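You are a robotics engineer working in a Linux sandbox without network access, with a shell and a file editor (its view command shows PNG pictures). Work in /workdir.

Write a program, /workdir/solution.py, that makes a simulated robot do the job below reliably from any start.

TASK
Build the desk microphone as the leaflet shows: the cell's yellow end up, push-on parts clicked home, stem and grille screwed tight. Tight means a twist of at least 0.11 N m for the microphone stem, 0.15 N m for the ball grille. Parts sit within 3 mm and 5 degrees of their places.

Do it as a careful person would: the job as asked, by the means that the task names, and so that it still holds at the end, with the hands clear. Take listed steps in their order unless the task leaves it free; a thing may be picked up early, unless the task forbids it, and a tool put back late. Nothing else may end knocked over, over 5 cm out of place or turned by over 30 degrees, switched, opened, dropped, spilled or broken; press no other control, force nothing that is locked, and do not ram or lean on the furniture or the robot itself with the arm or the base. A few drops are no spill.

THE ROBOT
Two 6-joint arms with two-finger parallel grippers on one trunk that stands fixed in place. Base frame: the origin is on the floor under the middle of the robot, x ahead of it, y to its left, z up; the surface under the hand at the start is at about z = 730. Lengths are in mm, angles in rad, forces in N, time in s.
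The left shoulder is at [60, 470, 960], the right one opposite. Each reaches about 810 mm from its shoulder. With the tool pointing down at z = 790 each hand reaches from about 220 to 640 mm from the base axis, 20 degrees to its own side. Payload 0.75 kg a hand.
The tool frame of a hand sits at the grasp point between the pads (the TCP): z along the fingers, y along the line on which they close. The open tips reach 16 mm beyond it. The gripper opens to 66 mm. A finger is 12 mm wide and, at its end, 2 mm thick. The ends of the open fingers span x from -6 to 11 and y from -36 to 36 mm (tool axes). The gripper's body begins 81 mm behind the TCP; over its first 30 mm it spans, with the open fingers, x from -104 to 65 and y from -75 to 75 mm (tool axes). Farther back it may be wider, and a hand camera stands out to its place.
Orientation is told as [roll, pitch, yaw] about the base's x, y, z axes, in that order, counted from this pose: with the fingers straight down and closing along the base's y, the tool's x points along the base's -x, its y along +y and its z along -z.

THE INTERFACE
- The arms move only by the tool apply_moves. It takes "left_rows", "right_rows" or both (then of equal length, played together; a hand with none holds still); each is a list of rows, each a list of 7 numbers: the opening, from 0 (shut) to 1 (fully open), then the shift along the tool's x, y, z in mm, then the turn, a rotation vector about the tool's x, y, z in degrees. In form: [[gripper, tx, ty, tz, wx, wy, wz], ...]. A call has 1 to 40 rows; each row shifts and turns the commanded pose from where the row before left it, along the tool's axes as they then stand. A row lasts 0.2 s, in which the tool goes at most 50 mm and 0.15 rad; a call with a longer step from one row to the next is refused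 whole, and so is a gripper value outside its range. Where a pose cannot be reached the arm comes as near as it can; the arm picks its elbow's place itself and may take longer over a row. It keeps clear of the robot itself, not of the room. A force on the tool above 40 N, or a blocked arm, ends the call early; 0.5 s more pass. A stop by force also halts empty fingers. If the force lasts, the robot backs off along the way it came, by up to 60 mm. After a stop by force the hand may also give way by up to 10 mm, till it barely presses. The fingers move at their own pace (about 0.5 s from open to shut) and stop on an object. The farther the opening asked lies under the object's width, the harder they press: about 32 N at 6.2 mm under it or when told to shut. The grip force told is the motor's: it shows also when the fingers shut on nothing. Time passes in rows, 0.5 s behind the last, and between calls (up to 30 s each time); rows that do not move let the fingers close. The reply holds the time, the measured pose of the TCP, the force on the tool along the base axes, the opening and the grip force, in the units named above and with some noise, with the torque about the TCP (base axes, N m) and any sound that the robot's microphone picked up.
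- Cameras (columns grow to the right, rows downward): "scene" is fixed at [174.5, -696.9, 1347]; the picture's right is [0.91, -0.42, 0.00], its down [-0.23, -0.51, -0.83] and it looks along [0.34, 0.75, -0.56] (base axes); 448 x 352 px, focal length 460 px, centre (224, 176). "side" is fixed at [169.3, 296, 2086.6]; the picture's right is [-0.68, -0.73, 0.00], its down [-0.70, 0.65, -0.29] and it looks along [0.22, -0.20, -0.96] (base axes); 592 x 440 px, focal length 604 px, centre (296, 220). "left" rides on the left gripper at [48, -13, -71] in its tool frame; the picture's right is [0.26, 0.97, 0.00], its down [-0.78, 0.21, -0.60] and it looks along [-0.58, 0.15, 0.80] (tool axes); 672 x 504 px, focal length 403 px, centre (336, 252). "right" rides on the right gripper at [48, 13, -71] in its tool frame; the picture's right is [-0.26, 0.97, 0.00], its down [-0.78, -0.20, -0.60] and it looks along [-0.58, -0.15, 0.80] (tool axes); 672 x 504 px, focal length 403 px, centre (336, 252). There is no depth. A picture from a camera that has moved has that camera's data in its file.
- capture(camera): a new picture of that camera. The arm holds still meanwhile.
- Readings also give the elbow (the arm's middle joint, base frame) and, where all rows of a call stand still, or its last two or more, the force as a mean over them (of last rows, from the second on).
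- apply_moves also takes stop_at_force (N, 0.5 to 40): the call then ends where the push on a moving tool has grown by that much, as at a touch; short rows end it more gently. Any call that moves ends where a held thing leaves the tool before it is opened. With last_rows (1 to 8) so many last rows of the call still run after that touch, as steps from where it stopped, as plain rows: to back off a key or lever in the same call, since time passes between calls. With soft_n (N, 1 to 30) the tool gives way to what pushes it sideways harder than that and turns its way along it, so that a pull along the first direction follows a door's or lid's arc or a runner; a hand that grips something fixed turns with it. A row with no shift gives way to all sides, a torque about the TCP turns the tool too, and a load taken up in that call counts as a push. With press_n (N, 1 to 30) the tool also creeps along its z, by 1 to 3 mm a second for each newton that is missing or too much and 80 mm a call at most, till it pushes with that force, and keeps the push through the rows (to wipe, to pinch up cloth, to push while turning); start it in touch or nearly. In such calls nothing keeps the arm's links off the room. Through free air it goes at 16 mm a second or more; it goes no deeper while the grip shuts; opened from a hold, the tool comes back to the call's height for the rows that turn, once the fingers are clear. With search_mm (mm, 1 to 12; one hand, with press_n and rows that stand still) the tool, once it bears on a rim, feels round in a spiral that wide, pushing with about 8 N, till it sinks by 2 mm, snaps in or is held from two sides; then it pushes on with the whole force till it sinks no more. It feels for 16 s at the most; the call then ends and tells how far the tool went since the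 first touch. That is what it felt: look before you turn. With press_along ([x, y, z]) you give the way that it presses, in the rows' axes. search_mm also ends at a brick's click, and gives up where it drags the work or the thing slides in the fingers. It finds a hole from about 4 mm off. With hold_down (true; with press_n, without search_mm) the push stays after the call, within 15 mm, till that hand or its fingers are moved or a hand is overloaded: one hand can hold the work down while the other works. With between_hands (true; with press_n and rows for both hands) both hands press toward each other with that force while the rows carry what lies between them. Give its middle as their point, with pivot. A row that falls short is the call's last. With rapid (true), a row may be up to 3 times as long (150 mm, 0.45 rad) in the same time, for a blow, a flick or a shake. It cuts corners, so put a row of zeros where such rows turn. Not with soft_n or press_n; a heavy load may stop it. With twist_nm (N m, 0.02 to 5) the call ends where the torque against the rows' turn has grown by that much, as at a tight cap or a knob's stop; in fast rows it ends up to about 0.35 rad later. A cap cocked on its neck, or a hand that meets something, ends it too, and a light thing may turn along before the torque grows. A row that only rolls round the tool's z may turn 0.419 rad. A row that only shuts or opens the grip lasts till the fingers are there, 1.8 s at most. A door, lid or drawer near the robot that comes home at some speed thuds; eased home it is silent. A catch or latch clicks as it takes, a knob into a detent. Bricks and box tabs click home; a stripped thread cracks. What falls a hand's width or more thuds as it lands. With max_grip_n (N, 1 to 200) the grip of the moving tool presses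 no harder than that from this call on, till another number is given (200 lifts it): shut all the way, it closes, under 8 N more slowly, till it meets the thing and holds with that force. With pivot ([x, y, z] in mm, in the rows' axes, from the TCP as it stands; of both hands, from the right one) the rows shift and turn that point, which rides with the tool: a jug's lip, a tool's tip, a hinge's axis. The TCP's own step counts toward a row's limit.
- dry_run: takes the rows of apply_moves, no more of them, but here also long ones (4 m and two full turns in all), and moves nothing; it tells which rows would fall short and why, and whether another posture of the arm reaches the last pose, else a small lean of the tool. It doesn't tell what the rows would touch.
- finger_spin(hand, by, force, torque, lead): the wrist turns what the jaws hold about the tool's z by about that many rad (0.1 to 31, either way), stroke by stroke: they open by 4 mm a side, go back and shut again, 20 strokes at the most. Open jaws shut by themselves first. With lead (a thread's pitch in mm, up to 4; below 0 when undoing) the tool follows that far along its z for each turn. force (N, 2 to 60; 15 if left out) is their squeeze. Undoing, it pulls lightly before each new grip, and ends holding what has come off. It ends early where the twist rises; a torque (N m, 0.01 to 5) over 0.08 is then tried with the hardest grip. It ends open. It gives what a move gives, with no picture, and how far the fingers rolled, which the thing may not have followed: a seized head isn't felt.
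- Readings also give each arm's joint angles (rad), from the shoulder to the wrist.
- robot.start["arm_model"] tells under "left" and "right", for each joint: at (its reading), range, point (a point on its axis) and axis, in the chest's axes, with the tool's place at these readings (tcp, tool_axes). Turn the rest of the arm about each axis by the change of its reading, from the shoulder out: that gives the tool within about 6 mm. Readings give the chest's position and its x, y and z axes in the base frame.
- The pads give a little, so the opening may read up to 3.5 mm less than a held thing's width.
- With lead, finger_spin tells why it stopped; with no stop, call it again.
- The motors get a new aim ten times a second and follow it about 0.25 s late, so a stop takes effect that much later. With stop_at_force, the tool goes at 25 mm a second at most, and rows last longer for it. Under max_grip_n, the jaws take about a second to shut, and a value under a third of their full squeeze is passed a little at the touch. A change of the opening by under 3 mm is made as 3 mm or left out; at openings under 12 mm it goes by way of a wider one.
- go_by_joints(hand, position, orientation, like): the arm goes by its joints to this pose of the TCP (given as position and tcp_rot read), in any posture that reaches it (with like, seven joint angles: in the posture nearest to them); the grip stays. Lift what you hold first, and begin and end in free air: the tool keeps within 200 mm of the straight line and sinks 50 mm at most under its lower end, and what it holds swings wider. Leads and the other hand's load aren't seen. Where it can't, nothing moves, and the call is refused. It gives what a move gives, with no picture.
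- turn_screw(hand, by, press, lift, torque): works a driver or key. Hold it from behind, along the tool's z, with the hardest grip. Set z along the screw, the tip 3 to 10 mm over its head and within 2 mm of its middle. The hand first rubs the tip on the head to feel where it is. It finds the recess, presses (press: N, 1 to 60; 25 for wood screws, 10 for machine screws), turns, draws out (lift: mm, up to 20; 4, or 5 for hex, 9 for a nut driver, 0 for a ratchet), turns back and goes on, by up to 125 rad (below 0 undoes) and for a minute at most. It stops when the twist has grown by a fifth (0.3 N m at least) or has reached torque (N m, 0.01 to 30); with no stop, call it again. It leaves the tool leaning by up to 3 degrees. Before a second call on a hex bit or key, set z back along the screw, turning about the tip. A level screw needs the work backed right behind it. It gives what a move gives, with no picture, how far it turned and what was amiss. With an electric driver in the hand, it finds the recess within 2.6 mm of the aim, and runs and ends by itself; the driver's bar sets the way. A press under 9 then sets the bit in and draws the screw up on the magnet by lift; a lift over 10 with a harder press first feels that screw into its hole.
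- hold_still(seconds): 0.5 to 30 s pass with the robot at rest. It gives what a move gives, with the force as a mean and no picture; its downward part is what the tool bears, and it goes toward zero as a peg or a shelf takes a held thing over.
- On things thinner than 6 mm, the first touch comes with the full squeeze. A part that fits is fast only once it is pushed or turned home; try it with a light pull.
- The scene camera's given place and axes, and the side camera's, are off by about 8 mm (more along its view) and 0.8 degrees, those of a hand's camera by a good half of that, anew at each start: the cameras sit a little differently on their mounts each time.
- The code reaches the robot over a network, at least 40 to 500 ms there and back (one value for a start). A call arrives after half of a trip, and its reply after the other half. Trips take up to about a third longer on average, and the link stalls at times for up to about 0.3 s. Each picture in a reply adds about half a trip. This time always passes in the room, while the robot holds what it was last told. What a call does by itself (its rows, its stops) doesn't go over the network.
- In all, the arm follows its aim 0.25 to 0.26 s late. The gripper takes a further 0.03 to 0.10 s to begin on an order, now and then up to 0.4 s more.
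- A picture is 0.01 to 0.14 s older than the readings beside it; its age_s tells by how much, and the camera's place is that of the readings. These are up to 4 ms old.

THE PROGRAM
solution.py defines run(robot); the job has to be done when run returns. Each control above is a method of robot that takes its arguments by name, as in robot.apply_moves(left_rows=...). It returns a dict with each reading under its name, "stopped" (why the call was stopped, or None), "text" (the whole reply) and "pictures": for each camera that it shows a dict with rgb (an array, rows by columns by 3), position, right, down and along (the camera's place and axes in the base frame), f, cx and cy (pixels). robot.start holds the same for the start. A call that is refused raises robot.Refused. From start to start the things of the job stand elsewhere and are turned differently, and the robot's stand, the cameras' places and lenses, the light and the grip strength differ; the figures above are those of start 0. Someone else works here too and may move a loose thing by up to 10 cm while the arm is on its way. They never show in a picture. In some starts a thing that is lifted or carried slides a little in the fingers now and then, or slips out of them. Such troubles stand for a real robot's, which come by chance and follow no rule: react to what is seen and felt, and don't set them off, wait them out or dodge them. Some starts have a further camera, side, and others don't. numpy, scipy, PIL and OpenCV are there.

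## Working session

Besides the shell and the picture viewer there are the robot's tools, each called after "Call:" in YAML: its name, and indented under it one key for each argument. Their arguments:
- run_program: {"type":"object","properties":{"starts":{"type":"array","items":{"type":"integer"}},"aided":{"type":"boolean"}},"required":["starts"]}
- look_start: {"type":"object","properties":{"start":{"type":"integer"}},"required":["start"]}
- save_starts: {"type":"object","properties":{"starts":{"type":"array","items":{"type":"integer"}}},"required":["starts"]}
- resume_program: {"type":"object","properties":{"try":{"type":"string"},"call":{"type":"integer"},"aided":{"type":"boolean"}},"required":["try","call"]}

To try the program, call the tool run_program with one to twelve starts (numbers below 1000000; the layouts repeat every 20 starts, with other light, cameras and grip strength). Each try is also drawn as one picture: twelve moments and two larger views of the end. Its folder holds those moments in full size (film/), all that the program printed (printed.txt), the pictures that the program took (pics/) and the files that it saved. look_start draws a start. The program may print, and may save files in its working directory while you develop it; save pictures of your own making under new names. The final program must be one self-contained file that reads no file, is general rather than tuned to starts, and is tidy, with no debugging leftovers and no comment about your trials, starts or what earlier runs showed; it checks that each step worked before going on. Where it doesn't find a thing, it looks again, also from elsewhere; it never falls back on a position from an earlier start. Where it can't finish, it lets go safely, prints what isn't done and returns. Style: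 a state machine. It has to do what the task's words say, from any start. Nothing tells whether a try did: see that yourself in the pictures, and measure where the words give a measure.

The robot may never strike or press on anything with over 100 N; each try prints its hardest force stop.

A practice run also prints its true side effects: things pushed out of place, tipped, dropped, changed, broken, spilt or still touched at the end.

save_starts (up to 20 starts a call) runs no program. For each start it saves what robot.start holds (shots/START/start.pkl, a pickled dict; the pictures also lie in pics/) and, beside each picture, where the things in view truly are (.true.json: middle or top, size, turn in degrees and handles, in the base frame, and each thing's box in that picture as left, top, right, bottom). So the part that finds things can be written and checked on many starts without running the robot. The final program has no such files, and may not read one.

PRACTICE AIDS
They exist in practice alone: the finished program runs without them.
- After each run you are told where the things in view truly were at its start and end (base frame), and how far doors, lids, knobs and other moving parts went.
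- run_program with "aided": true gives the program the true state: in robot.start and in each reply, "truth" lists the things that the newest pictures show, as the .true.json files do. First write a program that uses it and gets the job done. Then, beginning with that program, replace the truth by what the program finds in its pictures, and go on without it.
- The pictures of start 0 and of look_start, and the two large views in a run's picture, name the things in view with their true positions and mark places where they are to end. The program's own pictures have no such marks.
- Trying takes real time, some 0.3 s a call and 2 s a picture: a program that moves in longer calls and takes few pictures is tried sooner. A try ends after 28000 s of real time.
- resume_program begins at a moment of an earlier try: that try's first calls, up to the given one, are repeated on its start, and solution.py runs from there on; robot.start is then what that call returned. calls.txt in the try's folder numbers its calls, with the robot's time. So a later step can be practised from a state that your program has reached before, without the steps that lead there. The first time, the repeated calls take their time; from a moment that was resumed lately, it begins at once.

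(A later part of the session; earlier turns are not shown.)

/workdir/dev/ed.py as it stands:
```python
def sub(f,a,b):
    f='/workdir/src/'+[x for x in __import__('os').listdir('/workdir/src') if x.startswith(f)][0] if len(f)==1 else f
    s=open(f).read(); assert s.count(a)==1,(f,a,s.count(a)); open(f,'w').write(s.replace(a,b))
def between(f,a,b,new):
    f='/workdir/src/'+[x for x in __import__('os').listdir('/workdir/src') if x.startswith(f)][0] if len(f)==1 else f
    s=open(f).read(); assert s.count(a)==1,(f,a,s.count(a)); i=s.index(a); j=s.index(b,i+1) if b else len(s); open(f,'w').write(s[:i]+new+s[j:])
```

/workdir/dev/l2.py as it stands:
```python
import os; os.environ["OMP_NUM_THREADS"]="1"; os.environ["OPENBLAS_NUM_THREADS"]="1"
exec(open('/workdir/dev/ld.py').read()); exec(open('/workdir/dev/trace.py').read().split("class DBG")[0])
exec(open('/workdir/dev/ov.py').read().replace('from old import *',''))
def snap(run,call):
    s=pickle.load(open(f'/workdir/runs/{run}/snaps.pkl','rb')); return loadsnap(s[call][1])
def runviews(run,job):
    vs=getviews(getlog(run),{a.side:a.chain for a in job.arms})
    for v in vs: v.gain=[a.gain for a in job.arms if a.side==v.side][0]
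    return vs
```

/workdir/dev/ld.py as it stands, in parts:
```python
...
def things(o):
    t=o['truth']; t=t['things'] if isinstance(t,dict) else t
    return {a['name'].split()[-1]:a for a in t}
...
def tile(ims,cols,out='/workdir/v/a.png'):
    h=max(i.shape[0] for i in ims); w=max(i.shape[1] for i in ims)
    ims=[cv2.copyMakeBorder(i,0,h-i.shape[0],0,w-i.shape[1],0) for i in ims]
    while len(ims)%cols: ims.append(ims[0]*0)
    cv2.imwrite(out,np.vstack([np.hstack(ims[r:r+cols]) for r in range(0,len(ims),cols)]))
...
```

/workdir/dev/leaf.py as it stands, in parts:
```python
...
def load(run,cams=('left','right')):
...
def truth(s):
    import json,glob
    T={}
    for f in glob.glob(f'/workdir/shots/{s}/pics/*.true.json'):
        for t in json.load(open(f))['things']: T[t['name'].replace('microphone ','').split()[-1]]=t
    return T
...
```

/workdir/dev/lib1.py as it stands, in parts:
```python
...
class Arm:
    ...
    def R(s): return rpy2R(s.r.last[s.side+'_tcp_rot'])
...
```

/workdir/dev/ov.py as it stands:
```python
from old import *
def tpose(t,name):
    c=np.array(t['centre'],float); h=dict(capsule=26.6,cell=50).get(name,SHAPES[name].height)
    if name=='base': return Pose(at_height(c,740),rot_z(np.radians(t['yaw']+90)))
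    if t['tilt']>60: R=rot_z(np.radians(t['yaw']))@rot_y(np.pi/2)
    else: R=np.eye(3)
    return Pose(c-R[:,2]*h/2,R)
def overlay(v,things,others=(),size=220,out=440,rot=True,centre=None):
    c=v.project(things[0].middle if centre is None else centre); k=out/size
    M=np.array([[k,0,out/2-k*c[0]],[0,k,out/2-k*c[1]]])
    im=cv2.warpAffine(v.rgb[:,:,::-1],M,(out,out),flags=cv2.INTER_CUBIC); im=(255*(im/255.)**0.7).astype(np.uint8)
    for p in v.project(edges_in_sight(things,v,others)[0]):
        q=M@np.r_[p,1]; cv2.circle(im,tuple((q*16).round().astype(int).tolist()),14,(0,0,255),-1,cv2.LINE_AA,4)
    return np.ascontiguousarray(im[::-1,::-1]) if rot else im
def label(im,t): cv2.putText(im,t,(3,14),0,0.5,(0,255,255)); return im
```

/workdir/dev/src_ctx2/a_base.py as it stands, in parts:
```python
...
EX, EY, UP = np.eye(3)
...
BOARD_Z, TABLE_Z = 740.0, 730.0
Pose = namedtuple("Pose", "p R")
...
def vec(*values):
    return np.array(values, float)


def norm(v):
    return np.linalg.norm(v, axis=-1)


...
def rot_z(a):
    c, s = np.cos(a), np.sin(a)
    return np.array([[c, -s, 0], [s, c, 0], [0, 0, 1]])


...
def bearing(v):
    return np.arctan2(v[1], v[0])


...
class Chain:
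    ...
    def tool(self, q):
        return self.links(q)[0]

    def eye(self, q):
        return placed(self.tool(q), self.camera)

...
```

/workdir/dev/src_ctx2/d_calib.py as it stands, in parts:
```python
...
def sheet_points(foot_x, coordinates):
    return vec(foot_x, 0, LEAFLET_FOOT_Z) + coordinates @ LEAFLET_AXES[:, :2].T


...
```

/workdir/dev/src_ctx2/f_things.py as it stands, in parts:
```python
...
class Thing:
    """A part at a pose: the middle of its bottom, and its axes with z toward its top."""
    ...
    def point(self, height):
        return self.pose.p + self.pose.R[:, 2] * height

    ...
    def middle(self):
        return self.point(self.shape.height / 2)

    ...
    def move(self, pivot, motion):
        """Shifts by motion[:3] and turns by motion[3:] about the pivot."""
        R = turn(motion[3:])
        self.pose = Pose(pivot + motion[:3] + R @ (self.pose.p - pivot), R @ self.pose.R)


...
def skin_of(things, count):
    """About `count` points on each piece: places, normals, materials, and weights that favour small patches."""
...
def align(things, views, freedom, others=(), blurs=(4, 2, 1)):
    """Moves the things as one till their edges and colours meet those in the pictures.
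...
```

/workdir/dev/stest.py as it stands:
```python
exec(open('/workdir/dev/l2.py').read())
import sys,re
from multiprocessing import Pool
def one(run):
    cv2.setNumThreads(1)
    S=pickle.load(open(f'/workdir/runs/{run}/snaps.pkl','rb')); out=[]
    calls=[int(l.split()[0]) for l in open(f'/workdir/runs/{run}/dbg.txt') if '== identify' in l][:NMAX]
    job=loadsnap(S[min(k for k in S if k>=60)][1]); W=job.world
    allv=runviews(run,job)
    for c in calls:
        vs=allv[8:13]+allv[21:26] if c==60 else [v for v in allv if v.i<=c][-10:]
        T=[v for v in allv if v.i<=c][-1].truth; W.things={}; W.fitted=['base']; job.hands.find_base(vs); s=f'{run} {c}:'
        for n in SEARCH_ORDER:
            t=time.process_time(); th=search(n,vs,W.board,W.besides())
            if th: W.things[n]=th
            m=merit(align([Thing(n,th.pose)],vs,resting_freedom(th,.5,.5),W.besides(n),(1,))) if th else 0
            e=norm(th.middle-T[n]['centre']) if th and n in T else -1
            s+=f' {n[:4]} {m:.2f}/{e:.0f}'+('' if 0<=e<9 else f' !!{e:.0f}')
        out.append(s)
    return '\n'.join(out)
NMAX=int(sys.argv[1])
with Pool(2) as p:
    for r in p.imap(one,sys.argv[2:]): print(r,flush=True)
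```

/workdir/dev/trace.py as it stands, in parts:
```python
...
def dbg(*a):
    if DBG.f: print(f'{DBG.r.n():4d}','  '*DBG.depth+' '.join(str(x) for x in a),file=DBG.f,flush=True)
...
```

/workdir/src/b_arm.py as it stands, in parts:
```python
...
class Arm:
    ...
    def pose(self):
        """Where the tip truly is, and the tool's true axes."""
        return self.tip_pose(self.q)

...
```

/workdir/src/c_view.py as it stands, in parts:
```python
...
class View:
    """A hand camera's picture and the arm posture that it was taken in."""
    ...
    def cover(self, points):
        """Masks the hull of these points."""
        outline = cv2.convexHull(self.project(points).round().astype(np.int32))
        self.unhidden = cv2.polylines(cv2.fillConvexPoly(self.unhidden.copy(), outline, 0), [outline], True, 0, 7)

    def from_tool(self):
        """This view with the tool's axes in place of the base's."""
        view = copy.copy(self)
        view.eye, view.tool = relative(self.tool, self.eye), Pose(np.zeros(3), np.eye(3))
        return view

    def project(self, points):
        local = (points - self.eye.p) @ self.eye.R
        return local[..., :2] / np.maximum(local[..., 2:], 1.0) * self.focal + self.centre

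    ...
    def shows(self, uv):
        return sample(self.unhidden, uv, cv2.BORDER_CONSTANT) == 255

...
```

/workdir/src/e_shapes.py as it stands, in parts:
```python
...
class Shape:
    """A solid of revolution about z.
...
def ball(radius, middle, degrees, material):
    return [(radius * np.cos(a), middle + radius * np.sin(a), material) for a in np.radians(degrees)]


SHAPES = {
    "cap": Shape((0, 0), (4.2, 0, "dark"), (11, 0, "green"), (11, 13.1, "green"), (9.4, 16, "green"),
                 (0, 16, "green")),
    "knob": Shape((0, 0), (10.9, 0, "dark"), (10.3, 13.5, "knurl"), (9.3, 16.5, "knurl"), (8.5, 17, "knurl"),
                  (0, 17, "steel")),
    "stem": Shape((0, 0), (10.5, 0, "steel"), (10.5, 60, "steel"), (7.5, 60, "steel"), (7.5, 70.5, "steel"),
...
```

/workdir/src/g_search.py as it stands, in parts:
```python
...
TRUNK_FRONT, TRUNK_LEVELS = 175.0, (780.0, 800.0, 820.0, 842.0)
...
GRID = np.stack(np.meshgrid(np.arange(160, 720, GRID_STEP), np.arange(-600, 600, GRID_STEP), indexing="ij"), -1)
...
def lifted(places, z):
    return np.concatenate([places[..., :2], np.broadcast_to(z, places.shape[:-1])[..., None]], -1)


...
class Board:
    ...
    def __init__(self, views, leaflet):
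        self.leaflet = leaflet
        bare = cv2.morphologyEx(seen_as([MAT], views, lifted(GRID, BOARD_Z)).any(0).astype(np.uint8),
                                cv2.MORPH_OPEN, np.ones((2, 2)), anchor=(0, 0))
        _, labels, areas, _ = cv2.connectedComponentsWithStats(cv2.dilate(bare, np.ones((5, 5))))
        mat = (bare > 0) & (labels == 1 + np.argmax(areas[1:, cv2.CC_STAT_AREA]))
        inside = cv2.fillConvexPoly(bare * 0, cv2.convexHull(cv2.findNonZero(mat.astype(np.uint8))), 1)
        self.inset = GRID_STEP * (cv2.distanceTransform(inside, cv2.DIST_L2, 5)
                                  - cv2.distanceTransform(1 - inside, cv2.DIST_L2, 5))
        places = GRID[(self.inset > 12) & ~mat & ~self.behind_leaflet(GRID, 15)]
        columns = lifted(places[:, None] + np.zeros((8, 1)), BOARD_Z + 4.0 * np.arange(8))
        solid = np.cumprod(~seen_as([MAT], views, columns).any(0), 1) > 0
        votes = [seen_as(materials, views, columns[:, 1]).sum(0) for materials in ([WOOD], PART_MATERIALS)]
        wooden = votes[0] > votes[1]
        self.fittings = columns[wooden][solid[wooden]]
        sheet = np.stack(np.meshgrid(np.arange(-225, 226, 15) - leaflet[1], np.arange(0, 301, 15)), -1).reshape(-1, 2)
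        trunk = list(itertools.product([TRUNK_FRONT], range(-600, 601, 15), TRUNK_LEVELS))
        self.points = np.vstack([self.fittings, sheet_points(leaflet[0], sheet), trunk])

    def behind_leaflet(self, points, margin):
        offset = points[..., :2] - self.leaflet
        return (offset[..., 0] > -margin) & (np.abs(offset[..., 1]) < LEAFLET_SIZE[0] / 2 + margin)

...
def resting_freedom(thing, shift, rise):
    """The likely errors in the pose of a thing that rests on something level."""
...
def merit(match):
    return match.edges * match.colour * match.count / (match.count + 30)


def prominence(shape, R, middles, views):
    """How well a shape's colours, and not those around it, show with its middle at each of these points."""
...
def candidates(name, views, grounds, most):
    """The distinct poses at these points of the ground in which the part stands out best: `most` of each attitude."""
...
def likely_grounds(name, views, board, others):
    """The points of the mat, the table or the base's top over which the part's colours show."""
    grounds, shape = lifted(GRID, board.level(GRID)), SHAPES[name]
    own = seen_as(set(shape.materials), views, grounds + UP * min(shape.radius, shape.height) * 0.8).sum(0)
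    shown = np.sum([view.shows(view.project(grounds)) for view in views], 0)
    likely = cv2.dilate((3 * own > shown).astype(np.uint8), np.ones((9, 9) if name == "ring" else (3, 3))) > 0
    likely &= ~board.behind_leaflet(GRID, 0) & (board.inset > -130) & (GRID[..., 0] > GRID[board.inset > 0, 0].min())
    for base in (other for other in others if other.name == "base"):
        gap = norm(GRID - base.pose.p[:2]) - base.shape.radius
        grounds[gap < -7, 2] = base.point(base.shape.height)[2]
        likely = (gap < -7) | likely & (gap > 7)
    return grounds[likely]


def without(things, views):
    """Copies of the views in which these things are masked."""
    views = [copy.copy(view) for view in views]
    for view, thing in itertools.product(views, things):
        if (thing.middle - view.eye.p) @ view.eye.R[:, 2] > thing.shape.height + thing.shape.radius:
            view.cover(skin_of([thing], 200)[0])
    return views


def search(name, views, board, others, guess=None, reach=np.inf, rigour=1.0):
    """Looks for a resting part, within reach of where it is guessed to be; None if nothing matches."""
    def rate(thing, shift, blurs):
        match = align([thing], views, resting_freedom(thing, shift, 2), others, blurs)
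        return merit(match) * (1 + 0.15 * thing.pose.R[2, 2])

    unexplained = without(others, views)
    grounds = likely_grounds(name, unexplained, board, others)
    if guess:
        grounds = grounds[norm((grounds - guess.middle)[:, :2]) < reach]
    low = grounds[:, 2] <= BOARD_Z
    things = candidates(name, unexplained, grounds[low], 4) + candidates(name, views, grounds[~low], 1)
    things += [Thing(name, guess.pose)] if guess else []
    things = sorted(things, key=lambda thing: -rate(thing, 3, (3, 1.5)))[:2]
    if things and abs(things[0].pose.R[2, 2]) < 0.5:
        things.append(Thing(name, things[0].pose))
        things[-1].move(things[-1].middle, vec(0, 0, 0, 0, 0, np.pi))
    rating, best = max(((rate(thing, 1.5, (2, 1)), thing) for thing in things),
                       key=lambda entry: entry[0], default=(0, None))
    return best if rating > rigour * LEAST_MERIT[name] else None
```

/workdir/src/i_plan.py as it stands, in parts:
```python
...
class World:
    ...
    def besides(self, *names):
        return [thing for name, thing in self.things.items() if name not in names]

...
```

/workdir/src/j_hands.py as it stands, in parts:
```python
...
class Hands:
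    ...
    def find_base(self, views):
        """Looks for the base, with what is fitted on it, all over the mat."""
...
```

View /workdir/v/a.png

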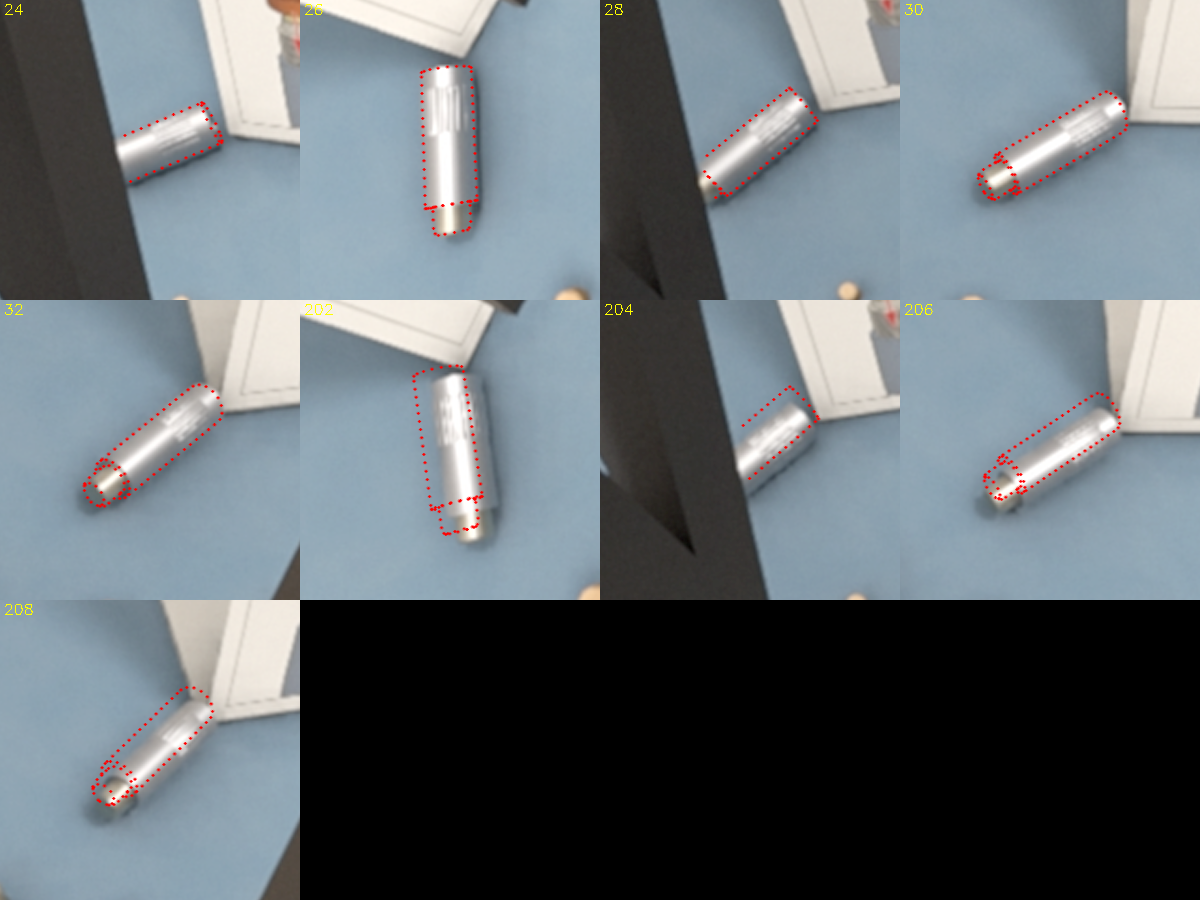

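```bash
cd /workdir; cat > /tmp/a.py <<'E'
exec(open('/workdir/dev/l2.py').read())
np.set_printoptions(precision=2)
run='038_start10'
job=snap(run,92); W=job.world; allv=runviews(run,job)
for c in (60,220):
    vs=allv[8:13]+allv[21:26] if c==60 else [v for v in allv if v.i<=c][-10:]
    g=likely_grounds('stem',vs,W.board,[])
    for t0 in candidates('stem',vs,g,4):
        s=f'{t0.middle} {t0.pose.R[:,2]}'
        for sh,bl in ((3,(3,1.5)),(3,(4,2,1)),(4,(3,1.5))):
            t=Thing('stem',t0.pose); m=align([t],vs,resting_freedom(t,sh,2),(),bl); m2=align([t],vs,resting_freedom(t,1.5,2),(),(2,1))
            s+=f' | {merit(m):.2f} {merit(m2):.2f} e{m2.edges:.2f} {t.middle[:2]} {np.degrees(bearing(t.pose.R[:,2])):.0f}'
        print(s)
E
python /tmp/a.py
```

```text
[504. 200. 776.] [0. 0. 1.] | 0.01 0.01 e0.02 [508.24 201.18] 0 | 0.01 0.01 e0.01 [508.44 201.11] 0 | 0.01 0.00 e0.00 [510.07 202.64] 0
[ 620. -112.  776.] [0. 0. 1.] | 0.14 0.12 e0.16 [ 620.95 -109.9 ] 0 | 0.12 0.12 e0.16 [ 620.7  -109.92] 0 | 0.15 0.13 e0.17 [ 626.07 -110.16] 0
[ 644. -112.  776.] [0. 0. 1.] | 0.16 0.13 e0.17 [ 632.8  -109.95] 0 | 0.10 0.10 e0.13 [ 639.83 -110.  ] 0 | 0.16 0.13 e0.17 [ 632.85 -109.94] 0
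[608. 312. 776.] [0. 0. 1.] | 0.07 0.06 e0.08 [609.18 310.16] 0 | 0.05 0.06 e0.07 [603.12 306.28] 0 | 0.07 0.07 e0.08 [601.23 305.95] 0
[520.  348.  750.5] [-0.71  0.71  0.  ] | 0.16 0.21 e0.30 [516.75 344.23] 125 | 0.23 0.21 e0.30 [517.03 344.51] 125 | 0.16 0.21 e0.30 [516.72 344.27] 126
[528.  340.  750.5] [ 0.5  -0.87  0.  ] | 0.12 0.11 e0.16 [532.23 340.51] -58 | 0.18 0.19 e0.23 [527.03 336.97] -55 | 0.12 0.11 e0.16 [532.38 340.48] -58
[520.  348.  750.5] [ 0.5  -0.87  0.  ] | 0.12 0.16 e0.19 [519.77 345.79] -56 | 0.16 0.17 e0.21 [519.79 345.71] -55 | 0.12 0.16 e0.19 [519.79 345.69] -56
[528.  336.  750.5] [-0.5   0.87  0.  ] | 0.07 0.12 e0.15 [525.59 339.76] 122 | 0.11 0.12 e0.15 [525.42 339.6 ] 123 | 0.07 0.12 e0.15 [525.63 339.72] 122
[272.  32. 776.] [0. 0. 1.] | 0.07 0.07 e0.10 [275.45  35.49] 0 | 0.07 0.07 e0.10 [275.64  36.26] 0 | 0.06 0.08 e0.10 [272.26  40.25] 0
[320.  36. 776.] [0. 0. 1.] | 0.09 0.09 e0.10 [317.55  37.27] 0 | 0.08 0.09 e0.10 [317.56  37.31] 0 | 0.09 0.09 e0.10 [317.56  37.25] 0
[448. 448. 776.] [0. 0. 1.] | 0.01 0.01 e0.03 [450.02 444.44] 0 | 0.01 0.01 e0.03 [450.06 444.45] 0 | 0.01 0.01 e0.03 [450.07 444.45] 0
[272.  44. 776.] [0. 0. 1.] | 0.06 0.07 e0.08 [272.27  43.55] 0 | 0.05 0.07 e0.09 [272.66  40.25] 0 | 0.06 0.07 e0.08 [272.3   43.79] 0
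[516.  344.  750.5] [-0.71  0.71  0.  ] | 0.10 0.13 e0.16 [516.98 344.21] 131 | 0.19 0.20 e0.24 [517.34 344.88] 125 | 0.21 0.19 e0.27 [513.13 342.04] 125
[524.  336.  750.5] [ 0.5  -0.87  0.  ] | 0.12 0.10 e0.12 [529.08 337.28] -59 | 0.08 0.09 e0.12 [525.28 341.79] -59 | 0.12 0.10 e0.13 [529.02 337.46] -59
[516.  344.  750.5] [ 0.71 -0.71  0.  ] | 0.10 0.14 e0.16 [517.55 344.  ] -52 | 0.14 0.15 e0.18 [517.65 344.24] -53 | 0.11 0.15 e0.18 [517.44 343.55] -54
[524.  336.  750.5] [-0.71  0.71  0.  ] | 0.05 0.09 e0.12 [522.09 334.62] 135 | 0.08 0.14 e0.19 [518.51 338.01] 126 | 0.09 0.12 e0.14 [518.39 344.23] 132
```

```bash
cd /workdir; cat src/d_calib.py | sed -n 1,45p; ls runs | grep -E "^03[4-8]" | tr '\n' ' '
```

```text
# ------------------------------------------------------------- calibration
# The leaflet is flat and rich in detail.  Marks matched between pictures of it,
# from varied postures of both arms, give the errors of joints and mounts.

LEAFLET_LEAN, LEAFLET_SIZE, LEAFLET_FOOT_Z = np.radians(30), (420.0, 297.0), 746.0
LEAFLET_AXES = rot_y(LEAFLET_LEAN) @ np.array([-EY, UP, -EX]).T      # across, up the sheet, facing
ERROR_SPREAD = np.repeat([0.006, 0.04, 6, 0.07, 4, 0.008], [2, 1, 3, 5, 3, 3])


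def sheet_points(foot_x, coordinates):
    return vec(foot_x, 0, LEAFLET_FOOT_Z) + coordinates @ LEAFLET_AXES[:, :2].T


def flatten(view, foot_x):
    """The view as seen square on to the leaflet's plane: grey image, mask and source pixels."""
    grid = np.stack(np.meshgrid(np.arange(-400, 400, 0.8), np.arange(-50, 360, 0.8)), -1)
    uv = view.project(sheet_points(foot_x, grid))
    grey = sample(cv2.cvtColor(view.rgb, cv2.COLOR_RGB2GRAY), uv)
    mask = cv2.erode(view.shows(uv).astype(np.uint8), np.ones((13, 13)))
    white = np.percentile(grey[mask > 0], 90) if mask.any() else 255
    return np.clip(grey * (230.0 / max(white, 20)), 0, 255).astype(np.uint8), mask, uv.astype(np.float32)


def match_marks(views, foot_x, tolerance):
    """Rows [view a, view b, pixel in a, pixel in b] of marks that lie on one plane."""
    sift, matcher, marks, rows = cv2.SIFT_create(700), cv2.BFMatcher(), [], []
    for view in views:
        grey, mask, uv = flatten(view, foot_x)
        keys, descriptors = sift.detectAndCompute(grey, mask)
        places = np.array([k.pt for k in keys]).reshape(-1, 2) - 0.25
        marks.append((places, descriptors, sample(uv, places)))
    for a, b in itertools.combinations(range(len(views)), 2):
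        if min(len(marks[a][0]), len(marks[b][0])) < 20:
            continue
        pairs = np.array([(m.queryIdx, m.trainIdx) for m, n in matcher.knnMatch(marks[a][1], marks[b][1], k=2)
                          if m.distance < 0.75 * n.distance]).reshape(-1, 2)
        if len(pairs) < 15:
            continue
        _, agree = cv2.findHomography(marks[a][0][pairs[:, 0]], marks[b][0][pairs[:, 1]], cv2.RANSAC, tolerance)
        if agree is not None and agree.sum() >= 15:
            pairs = pairs[agree.ravel() > 0]
            pairs = pairs[::len(pairs) // 60 + 1]
            rows += [[a, b, *marks[a][2][i], *marks[b][2][j]] for i, j in pairs]
034_start0 034_start12 034_start19 034_start3 034_start6 034_start8 035_start6 037_start12 037_start19 037_start21 037_start22 037_start24 037_start25 037_start27 038_start10 038_start11 038_start13 038_start14 038_start15 038_start16 038_start9 
```

```bash
cd /workdir; cat > /tmp/e.py <<'E'
exec(open('/workdir/dev/ed.py').read())
between('g','def without(','def search(','''def without(solids, views):
    """Copies of the views in which these clouds of points are masked."""
    views = [copy.copy(view) for view in views]
    for view, points in itertools.product(views, solids):
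        ahead = (points - view.eye.p) @ view.eye.R[:, 2] > 40
        if ahead.any():
            view.cover(points[ahead])
    return views


''')
sub('g','''    unexplained = without(others, views)
''','''    unexplained = without([board.sheet, *(skin_of([other], 200)[0] for other in others)], views)
''')
sub('g','''        trunk = list(itertools.product([TRUNK_FRONT], range(-600, 601, 15), TRUNK_LEVELS))
        self.points = np.vstack([self.fittings, sheet_points(leaflet[0], sheet), trunk])
''','''        self.sheet = sheet_points(leaflet[0], sheet)
        trunk = list(itertools.product([TRUNK_FRONT], range(-600, 601, 15), TRUNK_LEVELS))
        self.points = np.vstack([self.fittings, self.sheet, trunk])
''')
sub('g','''    things = sorted(things, key=lambda thing: -rate(thing, 3, (3, 1.5)))[:2]
    if things and abs(things[0].pose.R[2, 2]) < 0.5:
        things.append(Thing(name, things[0].pose))
        things[-1].move(things[-1].middle, vec(0, 0, 0, 0, 0, np.pi))
''','''    things = sorted(things, key=lambda thing: -rate(thing, 3.5, (4, 2, 1.5)))[:3]
    for thing in [thing for thing in things if abs(thing.pose.R[2, 2]) < 0.5][:1]:
        things.append(Thing(name, thing.pose))
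        things[-1].move(thing.middle, vec(0, 0, 0, 0, 0, np.pi))
''')
sub('/workdir/dev/stest.py',"W=job.world\n","W=job.world\n    B=W.board; B.sheet=B.points[len(B.fittings):len(B.fittings)+31*21]\n")
sub('/workdir/dev/stest.py',"""            s+=f' {n[:4]}""","""            if th and n in T and (abs(th.pose.R[2,2])<.5)!=(T[n]['tilt']>45) or th and n in ('stem','barrel') and c==60 and th.pose.R[:,2]@rot_z(np.radians(T[n]['yaw']))[:,0]*(1 if n=='stem' else 1)<.9: s+=' AXIS'
            s+=f' {n[:4]}""")
E
python /tmp/e.py; time python dev/stest.py 1 $(ls runs | grep -E "^03[478]")
```

```text
034_start0 60: AXIS barr 0.27/5 gril 0.22/5 stem 0.30/4 ring 0.54/5 cap 0.47/5 cell 0.39/6 caps 0.27/6 knob 0.40/4
034_start12 60: AXIS barr 0.36/5 gril 0.25/5 stem 0.31/3 ring 0.53/5 cap 0.46/5 cell 0.41/6 caps 0.23/7 knob 0.40/4
034_start19 60: AXIS barr 0.30/5 gril 0.27/6 stem 0.29/4 ring 0.56/3 cap 0.51/4 cell 0.36/4 caps 0.26/3 knob 0.34/5
034_start3 60: AXIS barr 0.25/6 gril 0.25/7 stem 0.29/4 ring 0.57/6 cap 0.49/6 cell 0.37/6 caps 0.36/6 knob 0.47/6
034_start6 60: AXIS barr 0.27/4 gril 0.24/4 stem 0.32/4 ring 0.56/3 cap 0.51/5 cell 0.44/4 caps 0.33/4 knob 0.40/5
034_start8 60: AXIS barr 0.30/6 gril 0.25/4 stem 0.31/5 ring 0.60/4 cap 0.48/4 cell 0.29/4 caps 0.32/4 knob 0.31/4
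037_start12 60: AXIS barr 0.35/4 gril 0.24/5 stem 0.22/6 ring 0.53/5 cap 0.46/4 cell 0.42/5 caps 0.23/6 knob 0.44/4
037_start19 60: AXIS barr 0.30/5 gril 0.24/6 stem 0.28/4 ring 0.57/3 cap 0.52/4 cell 0.35/4 caps 0.27/3 knob 0.33/5
037_start21 60: AXIS barr 0.29/3 AXIS gril 0.12/5 AXIS stem 0.29/2 ring 0.58/1 cap 0.50/2 cell 0.43/2 caps 0.26/2 knob 0.38/2
037_start22 60: AXIS barr 0.26/3 gril 0.29/3 stem 0.21/4 ring 0.60/3 cap 0.42/3 cell 0.35/3 caps 0.27/3 knob 0.44/3
037_start24 60: AXIS barr 0.25/3 gril 0.25/2 stem 0.24/2 ring 0.42/1 cap 0.50/2 cell 0.42/2 caps 0.31/1 knob 0.39/2
037_start25 60: AXIS barr 0.31/4 gril 0.20/6 stem 0.33/6 ring 0.49/4 cap 0.38/4 cell 0.35/4 caps 0.26/5 knob 0.35/5
037_start27 60: AXIS barr 0.32/4 gril 0.25/5 AXIS stem 0.17/3 ring 0.52/5 cap 0.48/5 cell 0.40/5 caps 0.28/5 knob 0.40/5
038_start10 60: AXIS barr 0.34/6 gril 0.23/8 stem 0.23/5 ring 0.52/6 cap 0.49/6 cell 0.38/7 caps 0.28/7 knob 0.43/6
038_start11 60: AXIS barr 0.27/4 gril 0.24/3 stem 0.19/5 ring 0.57/3 cap 0.51/4 cell 0.44/4 caps 0.37/3 knob 0.41/3
038_start13 60: AXIS barr 0.24/2 gril 0.21/4 AXIS stem 0.30/2 ring 0.54/3 cap 0.54/2 cell 0.36/2 caps 0.32/3 knob 0.41/2
038_start14 60: AXIS barr 0.26/2 gril 0.25/2 AXIS stem 0.23/5 ring 0.61/2 cap 0.54/2 cell 0.38/3 caps 0.35/2 knob 0.48/2
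038_start15 60: AXIS barr 0.33/3 gril 0.22/1 AXIS stem 0.20/7 ring 0.52/3 cap 0.46/2 cell 0.38/2 caps 0.26/1 knob 0.33/2
038_start16 60: AXIS barr 0.31/4 gril 0.24/5 stem 0.28/4 ring 0.61/4 cap 0.44/5 cell 0.35/4 caps 0.24/4 knob 0.34/4
038_start9 60: AXIS barr 0.24/8 gril 0.24/7 AXIS stem 0.27/11 !!11 ring 0.57/7 cap 0.49/7 cell 0.37/8 caps 0.31/7 knob 0.48/7
real	4m32.973s
user	8m57.034s
sys	0m1.540s
```

```bash
cd /workdir; cat > /tmp/a.py <<'E'
exec(open('/workdir/dev/l2.py').read())
np.set_printoptions(precision=2)
run='037_start21'
job=snap(run,93); W=job.world; allv=runviews(run,job); vs=allv[8:13]+allv[21:26]
g=likely_grounds('grille',vs,W.board,[]); ims=[]
for t in candidates('grille',vs,g,4):
    s=f'{t.middle} {t.pose.R[:,2]} {prominence(t.shape,t.pose.R,t.middle[None],vs)}'
    m=align([t],vs,resting_freedom(t,3.5,2),(),(4,2,1.5)); print(s,m,t.middle)
th=Thing('grille',tpose(vs[-1].truth['grille'],'grille')); print(prominence(th.shape,th.pose.R,th.middle[None],vs),norm((g-th.middle)[:,:2]).min()); m=align([th],vs,resting_freedom(th,3.5,2),(),(4,2,1.5)); print(m,th.middle)
for v in vs:
    if v.shows(v.project(th.middle)[None])[0]: ims.append(label(overlay(v,[th],size=110,out=300),str(v.i)))
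job=snap('038_start13',913); vs=runviews('038_start13',job)[-5:-1]; th=Thing('grille',job.world.things['grille'].pose)
for v in vs:
    align([th],[v],np.diag([1,1,1,.01,.01,.01]),job.world.besides('grille'))
    ims.append(label(overlay(v,[th],job.world.besides('grille'),size=170,out=300),str(v.i)))
tile(ims,4)
E
python /tmp/a.py
```

```text
[ 312.   -236.    767.85] [0. 0. 1.] [0.61] Match(edges=np.float64(0.42994726464594774), colour=np.float64(0.9005524120553839), count=127) [ 313.   -236.33  766.54]
[ 556.   -292.    767.85] [0. 0. 1.] [0.56] Match(edges=np.float64(0.10478993168823694), colour=np.float64(0.8632540235645048), count=252) [ 555.97 -286.28  766.01]
[ 596.   -300.    767.85] [0. 0. 1.] [0.49] Match(edges=np.float64(0.008802659834527549), colour=np.float64(0.9025296374031853), count=242) [ 597.65 -293.9   766.59]
[ 456.   -108.    767.85] [0. 0. 1.] [0.48] Match(edges=np.float64(0.07319845205966252), colour=np.float64(0.9411727876834716), count=201) [ 459.04 -105.24  766.6 ]
[ 316.   -240.    763.45] [-0.49  0.84  0.24] [0.72] Match(edges=np.float64(0.21295593535145635), colour=np.float64(0.8228628043517431), count=192) [ 314.79 -239.18  768.52]
[ 316.   -236.    763.45] [-0.97  0.    0.24] [0.7] Match(edges=np.float64(0.20532649233391917), colour=np.float64(0.8338796102755126), count=191) [ 315.45 -237.08  767.38]
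[ 312.   -236.    763.45] [-0.   -0.97  0.24] [0.69] Match(edges=np.float64(0.1357716568313321), colour=np.float64(0.8421170798383542), count=233) [ 313.39 -236.91  763.95]
[ 316.   -236.    763.45] [ 0.84 -0.49  0.24] [0.68] Match(edges=np.float64(0.10090200343159253), colour=np.float64(0.8543127968605206), count=202) [ 318.46 -238.38  764.54]
[0.63] 1.4142135623730951
Match(edges=np.float64(0.4297034725425301), colour=np.float64(0.9002677385323282), count=127) [ 313.01 -236.33  766.5 ]
```

View /workdir/v/a.png

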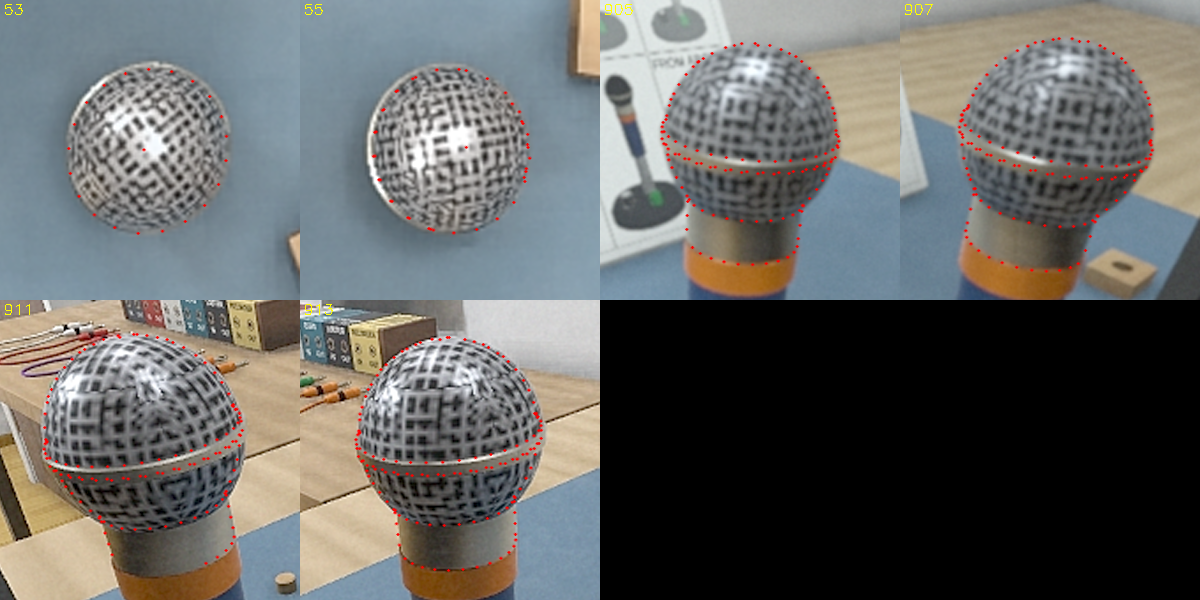

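```bash
cd /workdir; cat > /tmp/a.py <<'E'
exec(open('/workdir/dev/l2.py').read())
np.set_printoptions(precision=2)
run='037_start21'
job=snap(run,93); W=job.world; allv=runviews(run,job); vs=allv[8:13]+allv[21:26]
B=W.board; B.sheet=B.points[len(B.fittings):len(B.fittings)+31*21]
W.things={}; W.fitted=['base']; job.hands.find_base(vs)
W.things['barrel']=search('barrel',vs,B,W.besides())
al=align
def align(things,views,fr,others=(),blurs=(4,2,1)):
    b=things[0].middle; m=al(things,views,fr,others,blurs); print(b,things[0].pose.R[:,2],blurs,f'{m.edges:.2f} {m.colour:.2f} {m.count} {merit(m):.2f}',things[0].middle); return m
t=search('grille',vs,B,W.besides())
E
python /tmp/a.py
```

```text
[ 680.   -296.    767.85] [0. 0. 1.] (4, 2, 1.5) 0.09 0.90 153 0.07 [ 678.74 -292.83  767.75]
[ 712.   -296.    767.85] [0. 0. 1.] (4, 2, 1.5) 0.05 0.91 112 0.04 [ 708.49 -295.07  767.03]
[ 648.   -296.    767.85] [0. 0. 1.] (4, 2, 1.5) 0.01 0.91 209 0.01 [ 645.46 -294.03  768.04]
[ 620.   -296.    767.85] [0. 0. 1.] (4, 2, 1.5) 0.04 0.92 238 0.03 [ 622.39 -293.84  770.01]
[ 688.   -292.    763.45] [0.94 0.23 0.24] (4, 2, 1.5) 0.09 0.94 191 0.07 [ 687.14 -291.1   762.17]
[ 316.   -240.    763.45] [-0.47  0.85  0.24] (4, 2, 1.5) 0.21 0.82 192 0.15 [ 314.79 -239.18  768.52]
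[ 316.   -236.    763.45] [-0.97  0.09  0.25] (4, 2, 1.5) 0.21 0.83 191 0.15 [ 315.45 -237.08  767.38]
[ 312.   -236.    763.45] [-0.12 -0.99 -0.  ] (4, 2, 1.5) 0.14 0.84 233 0.10 [ 313.39 -236.91  763.95]
[436.   -80.   791.97] [0. 0. 1.] (4, 2, 1.5) 0.06 0.99 194 0.05 [434.14 -85.53 790.58]
[380.   -88.   787.56] [0.97 0.02 0.26] (4, 2, 1.5) 0.06 0.98 276 0.06 [383.59 -92.14 786.71]
[ 314.79 -239.18  768.52] [-0.47  0.85  0.24] (2, 1) 0.17 0.83 194 0.12 [ 314.71 -238.85  770.47]
[ 315.45 -237.08  767.38] [-0.97  0.08  0.23] (2, 1) 0.16 0.83 193 0.12 [ 315.76 -236.25  769.72]
[ 313.39 -236.91  763.95] [-0.11 -0.98 -0.17] (2, 1) 0.13 0.87 246 0.10 [ 313.45 -236.26  765.49]
[ 314.79 -239.18  768.52] [ 0.43 -0.84  0.32] (2, 1) 0.06 0.86 212 0.05 [ 313.49 -241.03  770.24]
```

```bash
cd /workdir; cat > /tmp/a.py <<'E'
exec(open('/workdir/dev/l2.py').read())
np.set_printoptions(precision=2)
run='037_start21'
job=snap(run,93); W=job.world; allv=runviews(run,job); vs=allv[8:13]+allv[21:26]
B=W.board; B.sheet=B.points[len(B.fittings):len(B.fittings)+31*21]
un=without([B.sheet],vs); ims=[]; print(B.leaflet)
for v in un[5:9]:
    im=np.ascontiguousarray(v.rgb[:,:,::-1]).copy(); im[v.unhidden==0,2]=200
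    for p in ((680,-296,768),(620,-296,768)):
        cv2.circle(im,tuple(v.project(vec(*p)).round().astype(int).tolist()),18,(0,255,0),1)
    ims.append(np.ascontiguousarray(im[::-1,::-1]))
tile(ims,2)
E
python /tmp/a.py
```

```text
[544.31 -81.68]
```

View /workdir/v/a.png

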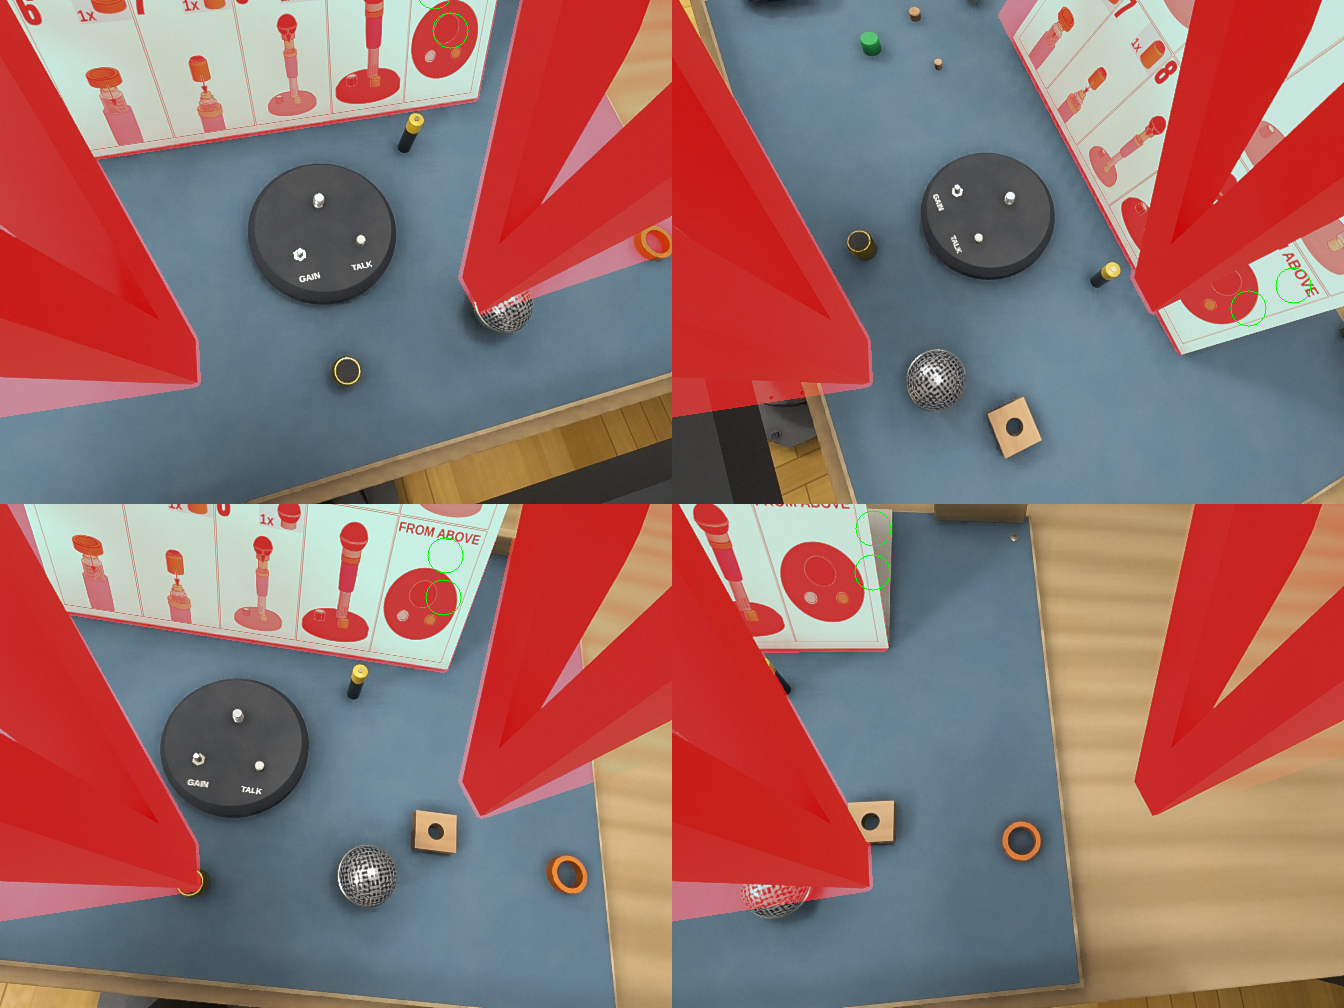

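```bash
cd /workdir; cat > /tmp/e.py <<'E'
exec(open('/workdir/dev/ed.py').read())
sub('g','''        self.sheet = sheet_points(leaflet[0], sheet)
''','''        sheet = sheet_points(leaflet[0], sheet)
        self.stand = np.vstack([sheet, lifted(sheet[-31:] + 100 * EX, BOARD_Z)])
''')
sub('g','[self.fittings, self.sheet, trunk]','[self.fittings, self.stand, trunk]')
sub('g','without([board.sheet,','without([board.stand,')
sub('g','~board.behind_leaflet(GRID, 0) &','~board.behind_leaflet(GRID, 8) &')
sub('/workdir/dev/stest.py',"B=W.board; B.sheet=B.points[len(B.fittings):len(B.fittings)+31*21]","B=W.board; sh=B.points[len(B.fittings):len(B.fittings)+31*21]; B.stand=np.vstack([sh, lifted(sh[-31:] + 100 * EX, BOARD_Z)])")
sub('/workdir/dev/stest.py',"(1 if n=='stem' else 1)","(1 if n=='stem' else -1)")
E
python /tmp/e.py; cat > dev/gfit.py <<'E'
exec(open('/workdir/dev/l2.py').read())
np.set_printoptions(precision=2)
import re
from scipy.optimize import minimize
data=[]
for run in ['038_start9','038_start10','038_start11','038_start13','038_start14','038_start15','038_start16']:
    L=open(f'/workdir/runs/{run}/dbg.txt').read()
    c=int(re.findall(r'(\d+) == offer grille',L)[-1]); job=snap(run,c); allv=runviews(run,job)
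    vs=[v.from_tool() for v in allv if v.i>c][:2]; data.append((vs,job.arm.held.pose,[]))
    c=int(re.findall(r'(\d+) == finish',L)[-1]); job=snap(run,c)
    for v in [v for v in allv if v.i<=c][-4::2]: data.append(([v],job.world.things['grille'].pose,job.world.besides('grille')))
    del allv
pickle.dump([([ (v.rgb,v.focal,v.centre,v.eye.p,v.eye.R,v.unhidden,v.gain,v.tool.p,v.tool.R) for v in vs],tuple(p),[(o.name,tuple(o.pose)) for o in os_]) for vs,p,os_ in data],open('/tmp/gd.pkl','wb'))
E
python dev/gfit.py; cat > dev/gfit2.py <<'E'
exec(open('/workdir/dev/l2.py').read())
np.set_printoptions(precision=2)
data=[]
for vs,p,os_ in pickle.load(open('/tmp/gd.pkl','rb')):
    V=[]
    for a in vs:
        v=View.__new__(View); v.rgb,v.focal,v.centre=a[:3]; v.eye=Pose(*a[3:5]); v.unhidden=a[5]; v.gain=a[6]; v.tool=Pose(*a[7:9]); v.fields={}; V.append(v)
    data.append([V,Pose(*p),[Thing(n,Pose(*q)) for n,q in os_]])
def mk(x):
    rb,zc,rband,z0,z1,rc,zcol=x
    a0=np.degrees(np.arcsin((zcol-zc)/rb)); a1=np.degrees(np.arcsin((z0-zc)/rb)); a2=np.degrees(np.arcsin((z1-zc)/rb))
    return Shape((0,0),(rc,0,'steel'),(rc,zcol,'steel'),*ball(rb,zc,np.linspace(a0,a1,6)[1:],'mesh'),(rband,z0,'steel'),(rband,z1,'steel'),*ball(rb,zc,[a2],'steel'),*ball(rb,zc,np.linspace(a2,90,10)[1:],'mesh'))
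def score(x,store=False):
    SHAPES['grille']=mk(x); out=[]
    for d in data:
        best=None
        for k in range(3 if store else 1):
            t=Thing('grille',d[1])
            if store: t.move(t.point(31.7),vec(0,0,0,0,(k-1)*.06,0))
            m=align([t],d[0],np.diag([1,1,1,.02,.02,.01])[:5]*(1 if store else .4),d[2],(4,2,1) if store else (1.5,1))
            if best is None or m.edges>best[0]: best=(m.edges,t.pose)
        out.append(best[0])
        if store: d[1]=best[1]
    return np.mean(out[0::3])*.5+np.mean(out[1::3]+out[2::3])*.5,out
x=vec(24,31.7,24.7,30,33.3,17,13.4); s,o=score(x,True); print(s,np.array(o))
for rnd,st in enumerate((.5,.3,.2)):
    s,_=score(x)
    for i in range(7):
        for sg in (1,-1):
            y=x.copy(); y[i]+=sg*st; t,_=score(y)
            if t>s+.001: x,s=y,t; break
    s,o=score(x,True); print(x,s,np.array(o),flush=True)
ims=[label(overlay(d[0][0],[Thing('grille',d[1])],d[2],size=340 if i%3==0 else 170,out=420,centre=Thing('grille',d[1]).point(28)),str(i)) for i,d in enumerate(data) if i in (0,1,3,5,6,11)]
tile(ims,3)
E
time python dev/gfit2.py
```

```text
0.34264628809309716 [0.38 0.26 0.31 0.39 0.33 0.31 0.38 0.3  0.25 0.37 0.38 0.29 0.36 0.35 0.3  0.41 0.29 0.31 0.35 0.3  0.32]
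[24.5 31.2 25.2 30.  33.8 17.  13.4] 0.4126925559021486 [0.48 0.35 0.37 0.47 0.4  0.38 0.45 0.35 0.35 0.42 0.41 0.36 0.45 0.4  0.32 0.48 0.33 0.39 0.45 0.38 0.37]
[24.5 31.2 25.5 30.3 33.5 17.  13.4] 0.4287591780164885 [0.51 0.32 0.38 0.49 0.38 0.38 0.52 0.33 0.31 0.49 0.43 0.38 0.46 0.4  0.33 0.52 0.33 0.37 0.47 0.39 0.36]
[24.7 31.2 25.7 30.3 33.5 17.  13.4] 0.4380373700437415 [0.5  0.33 0.36 0.52 0.38 0.39 0.54 0.33 0.32 0.51 0.44 0.36 0.48 0.4  0.37 0.53 0.32 0.37 0.49 0.4  0.36]
real	1m14.023s
user	1m13.065s
sys	0m0.288s
```

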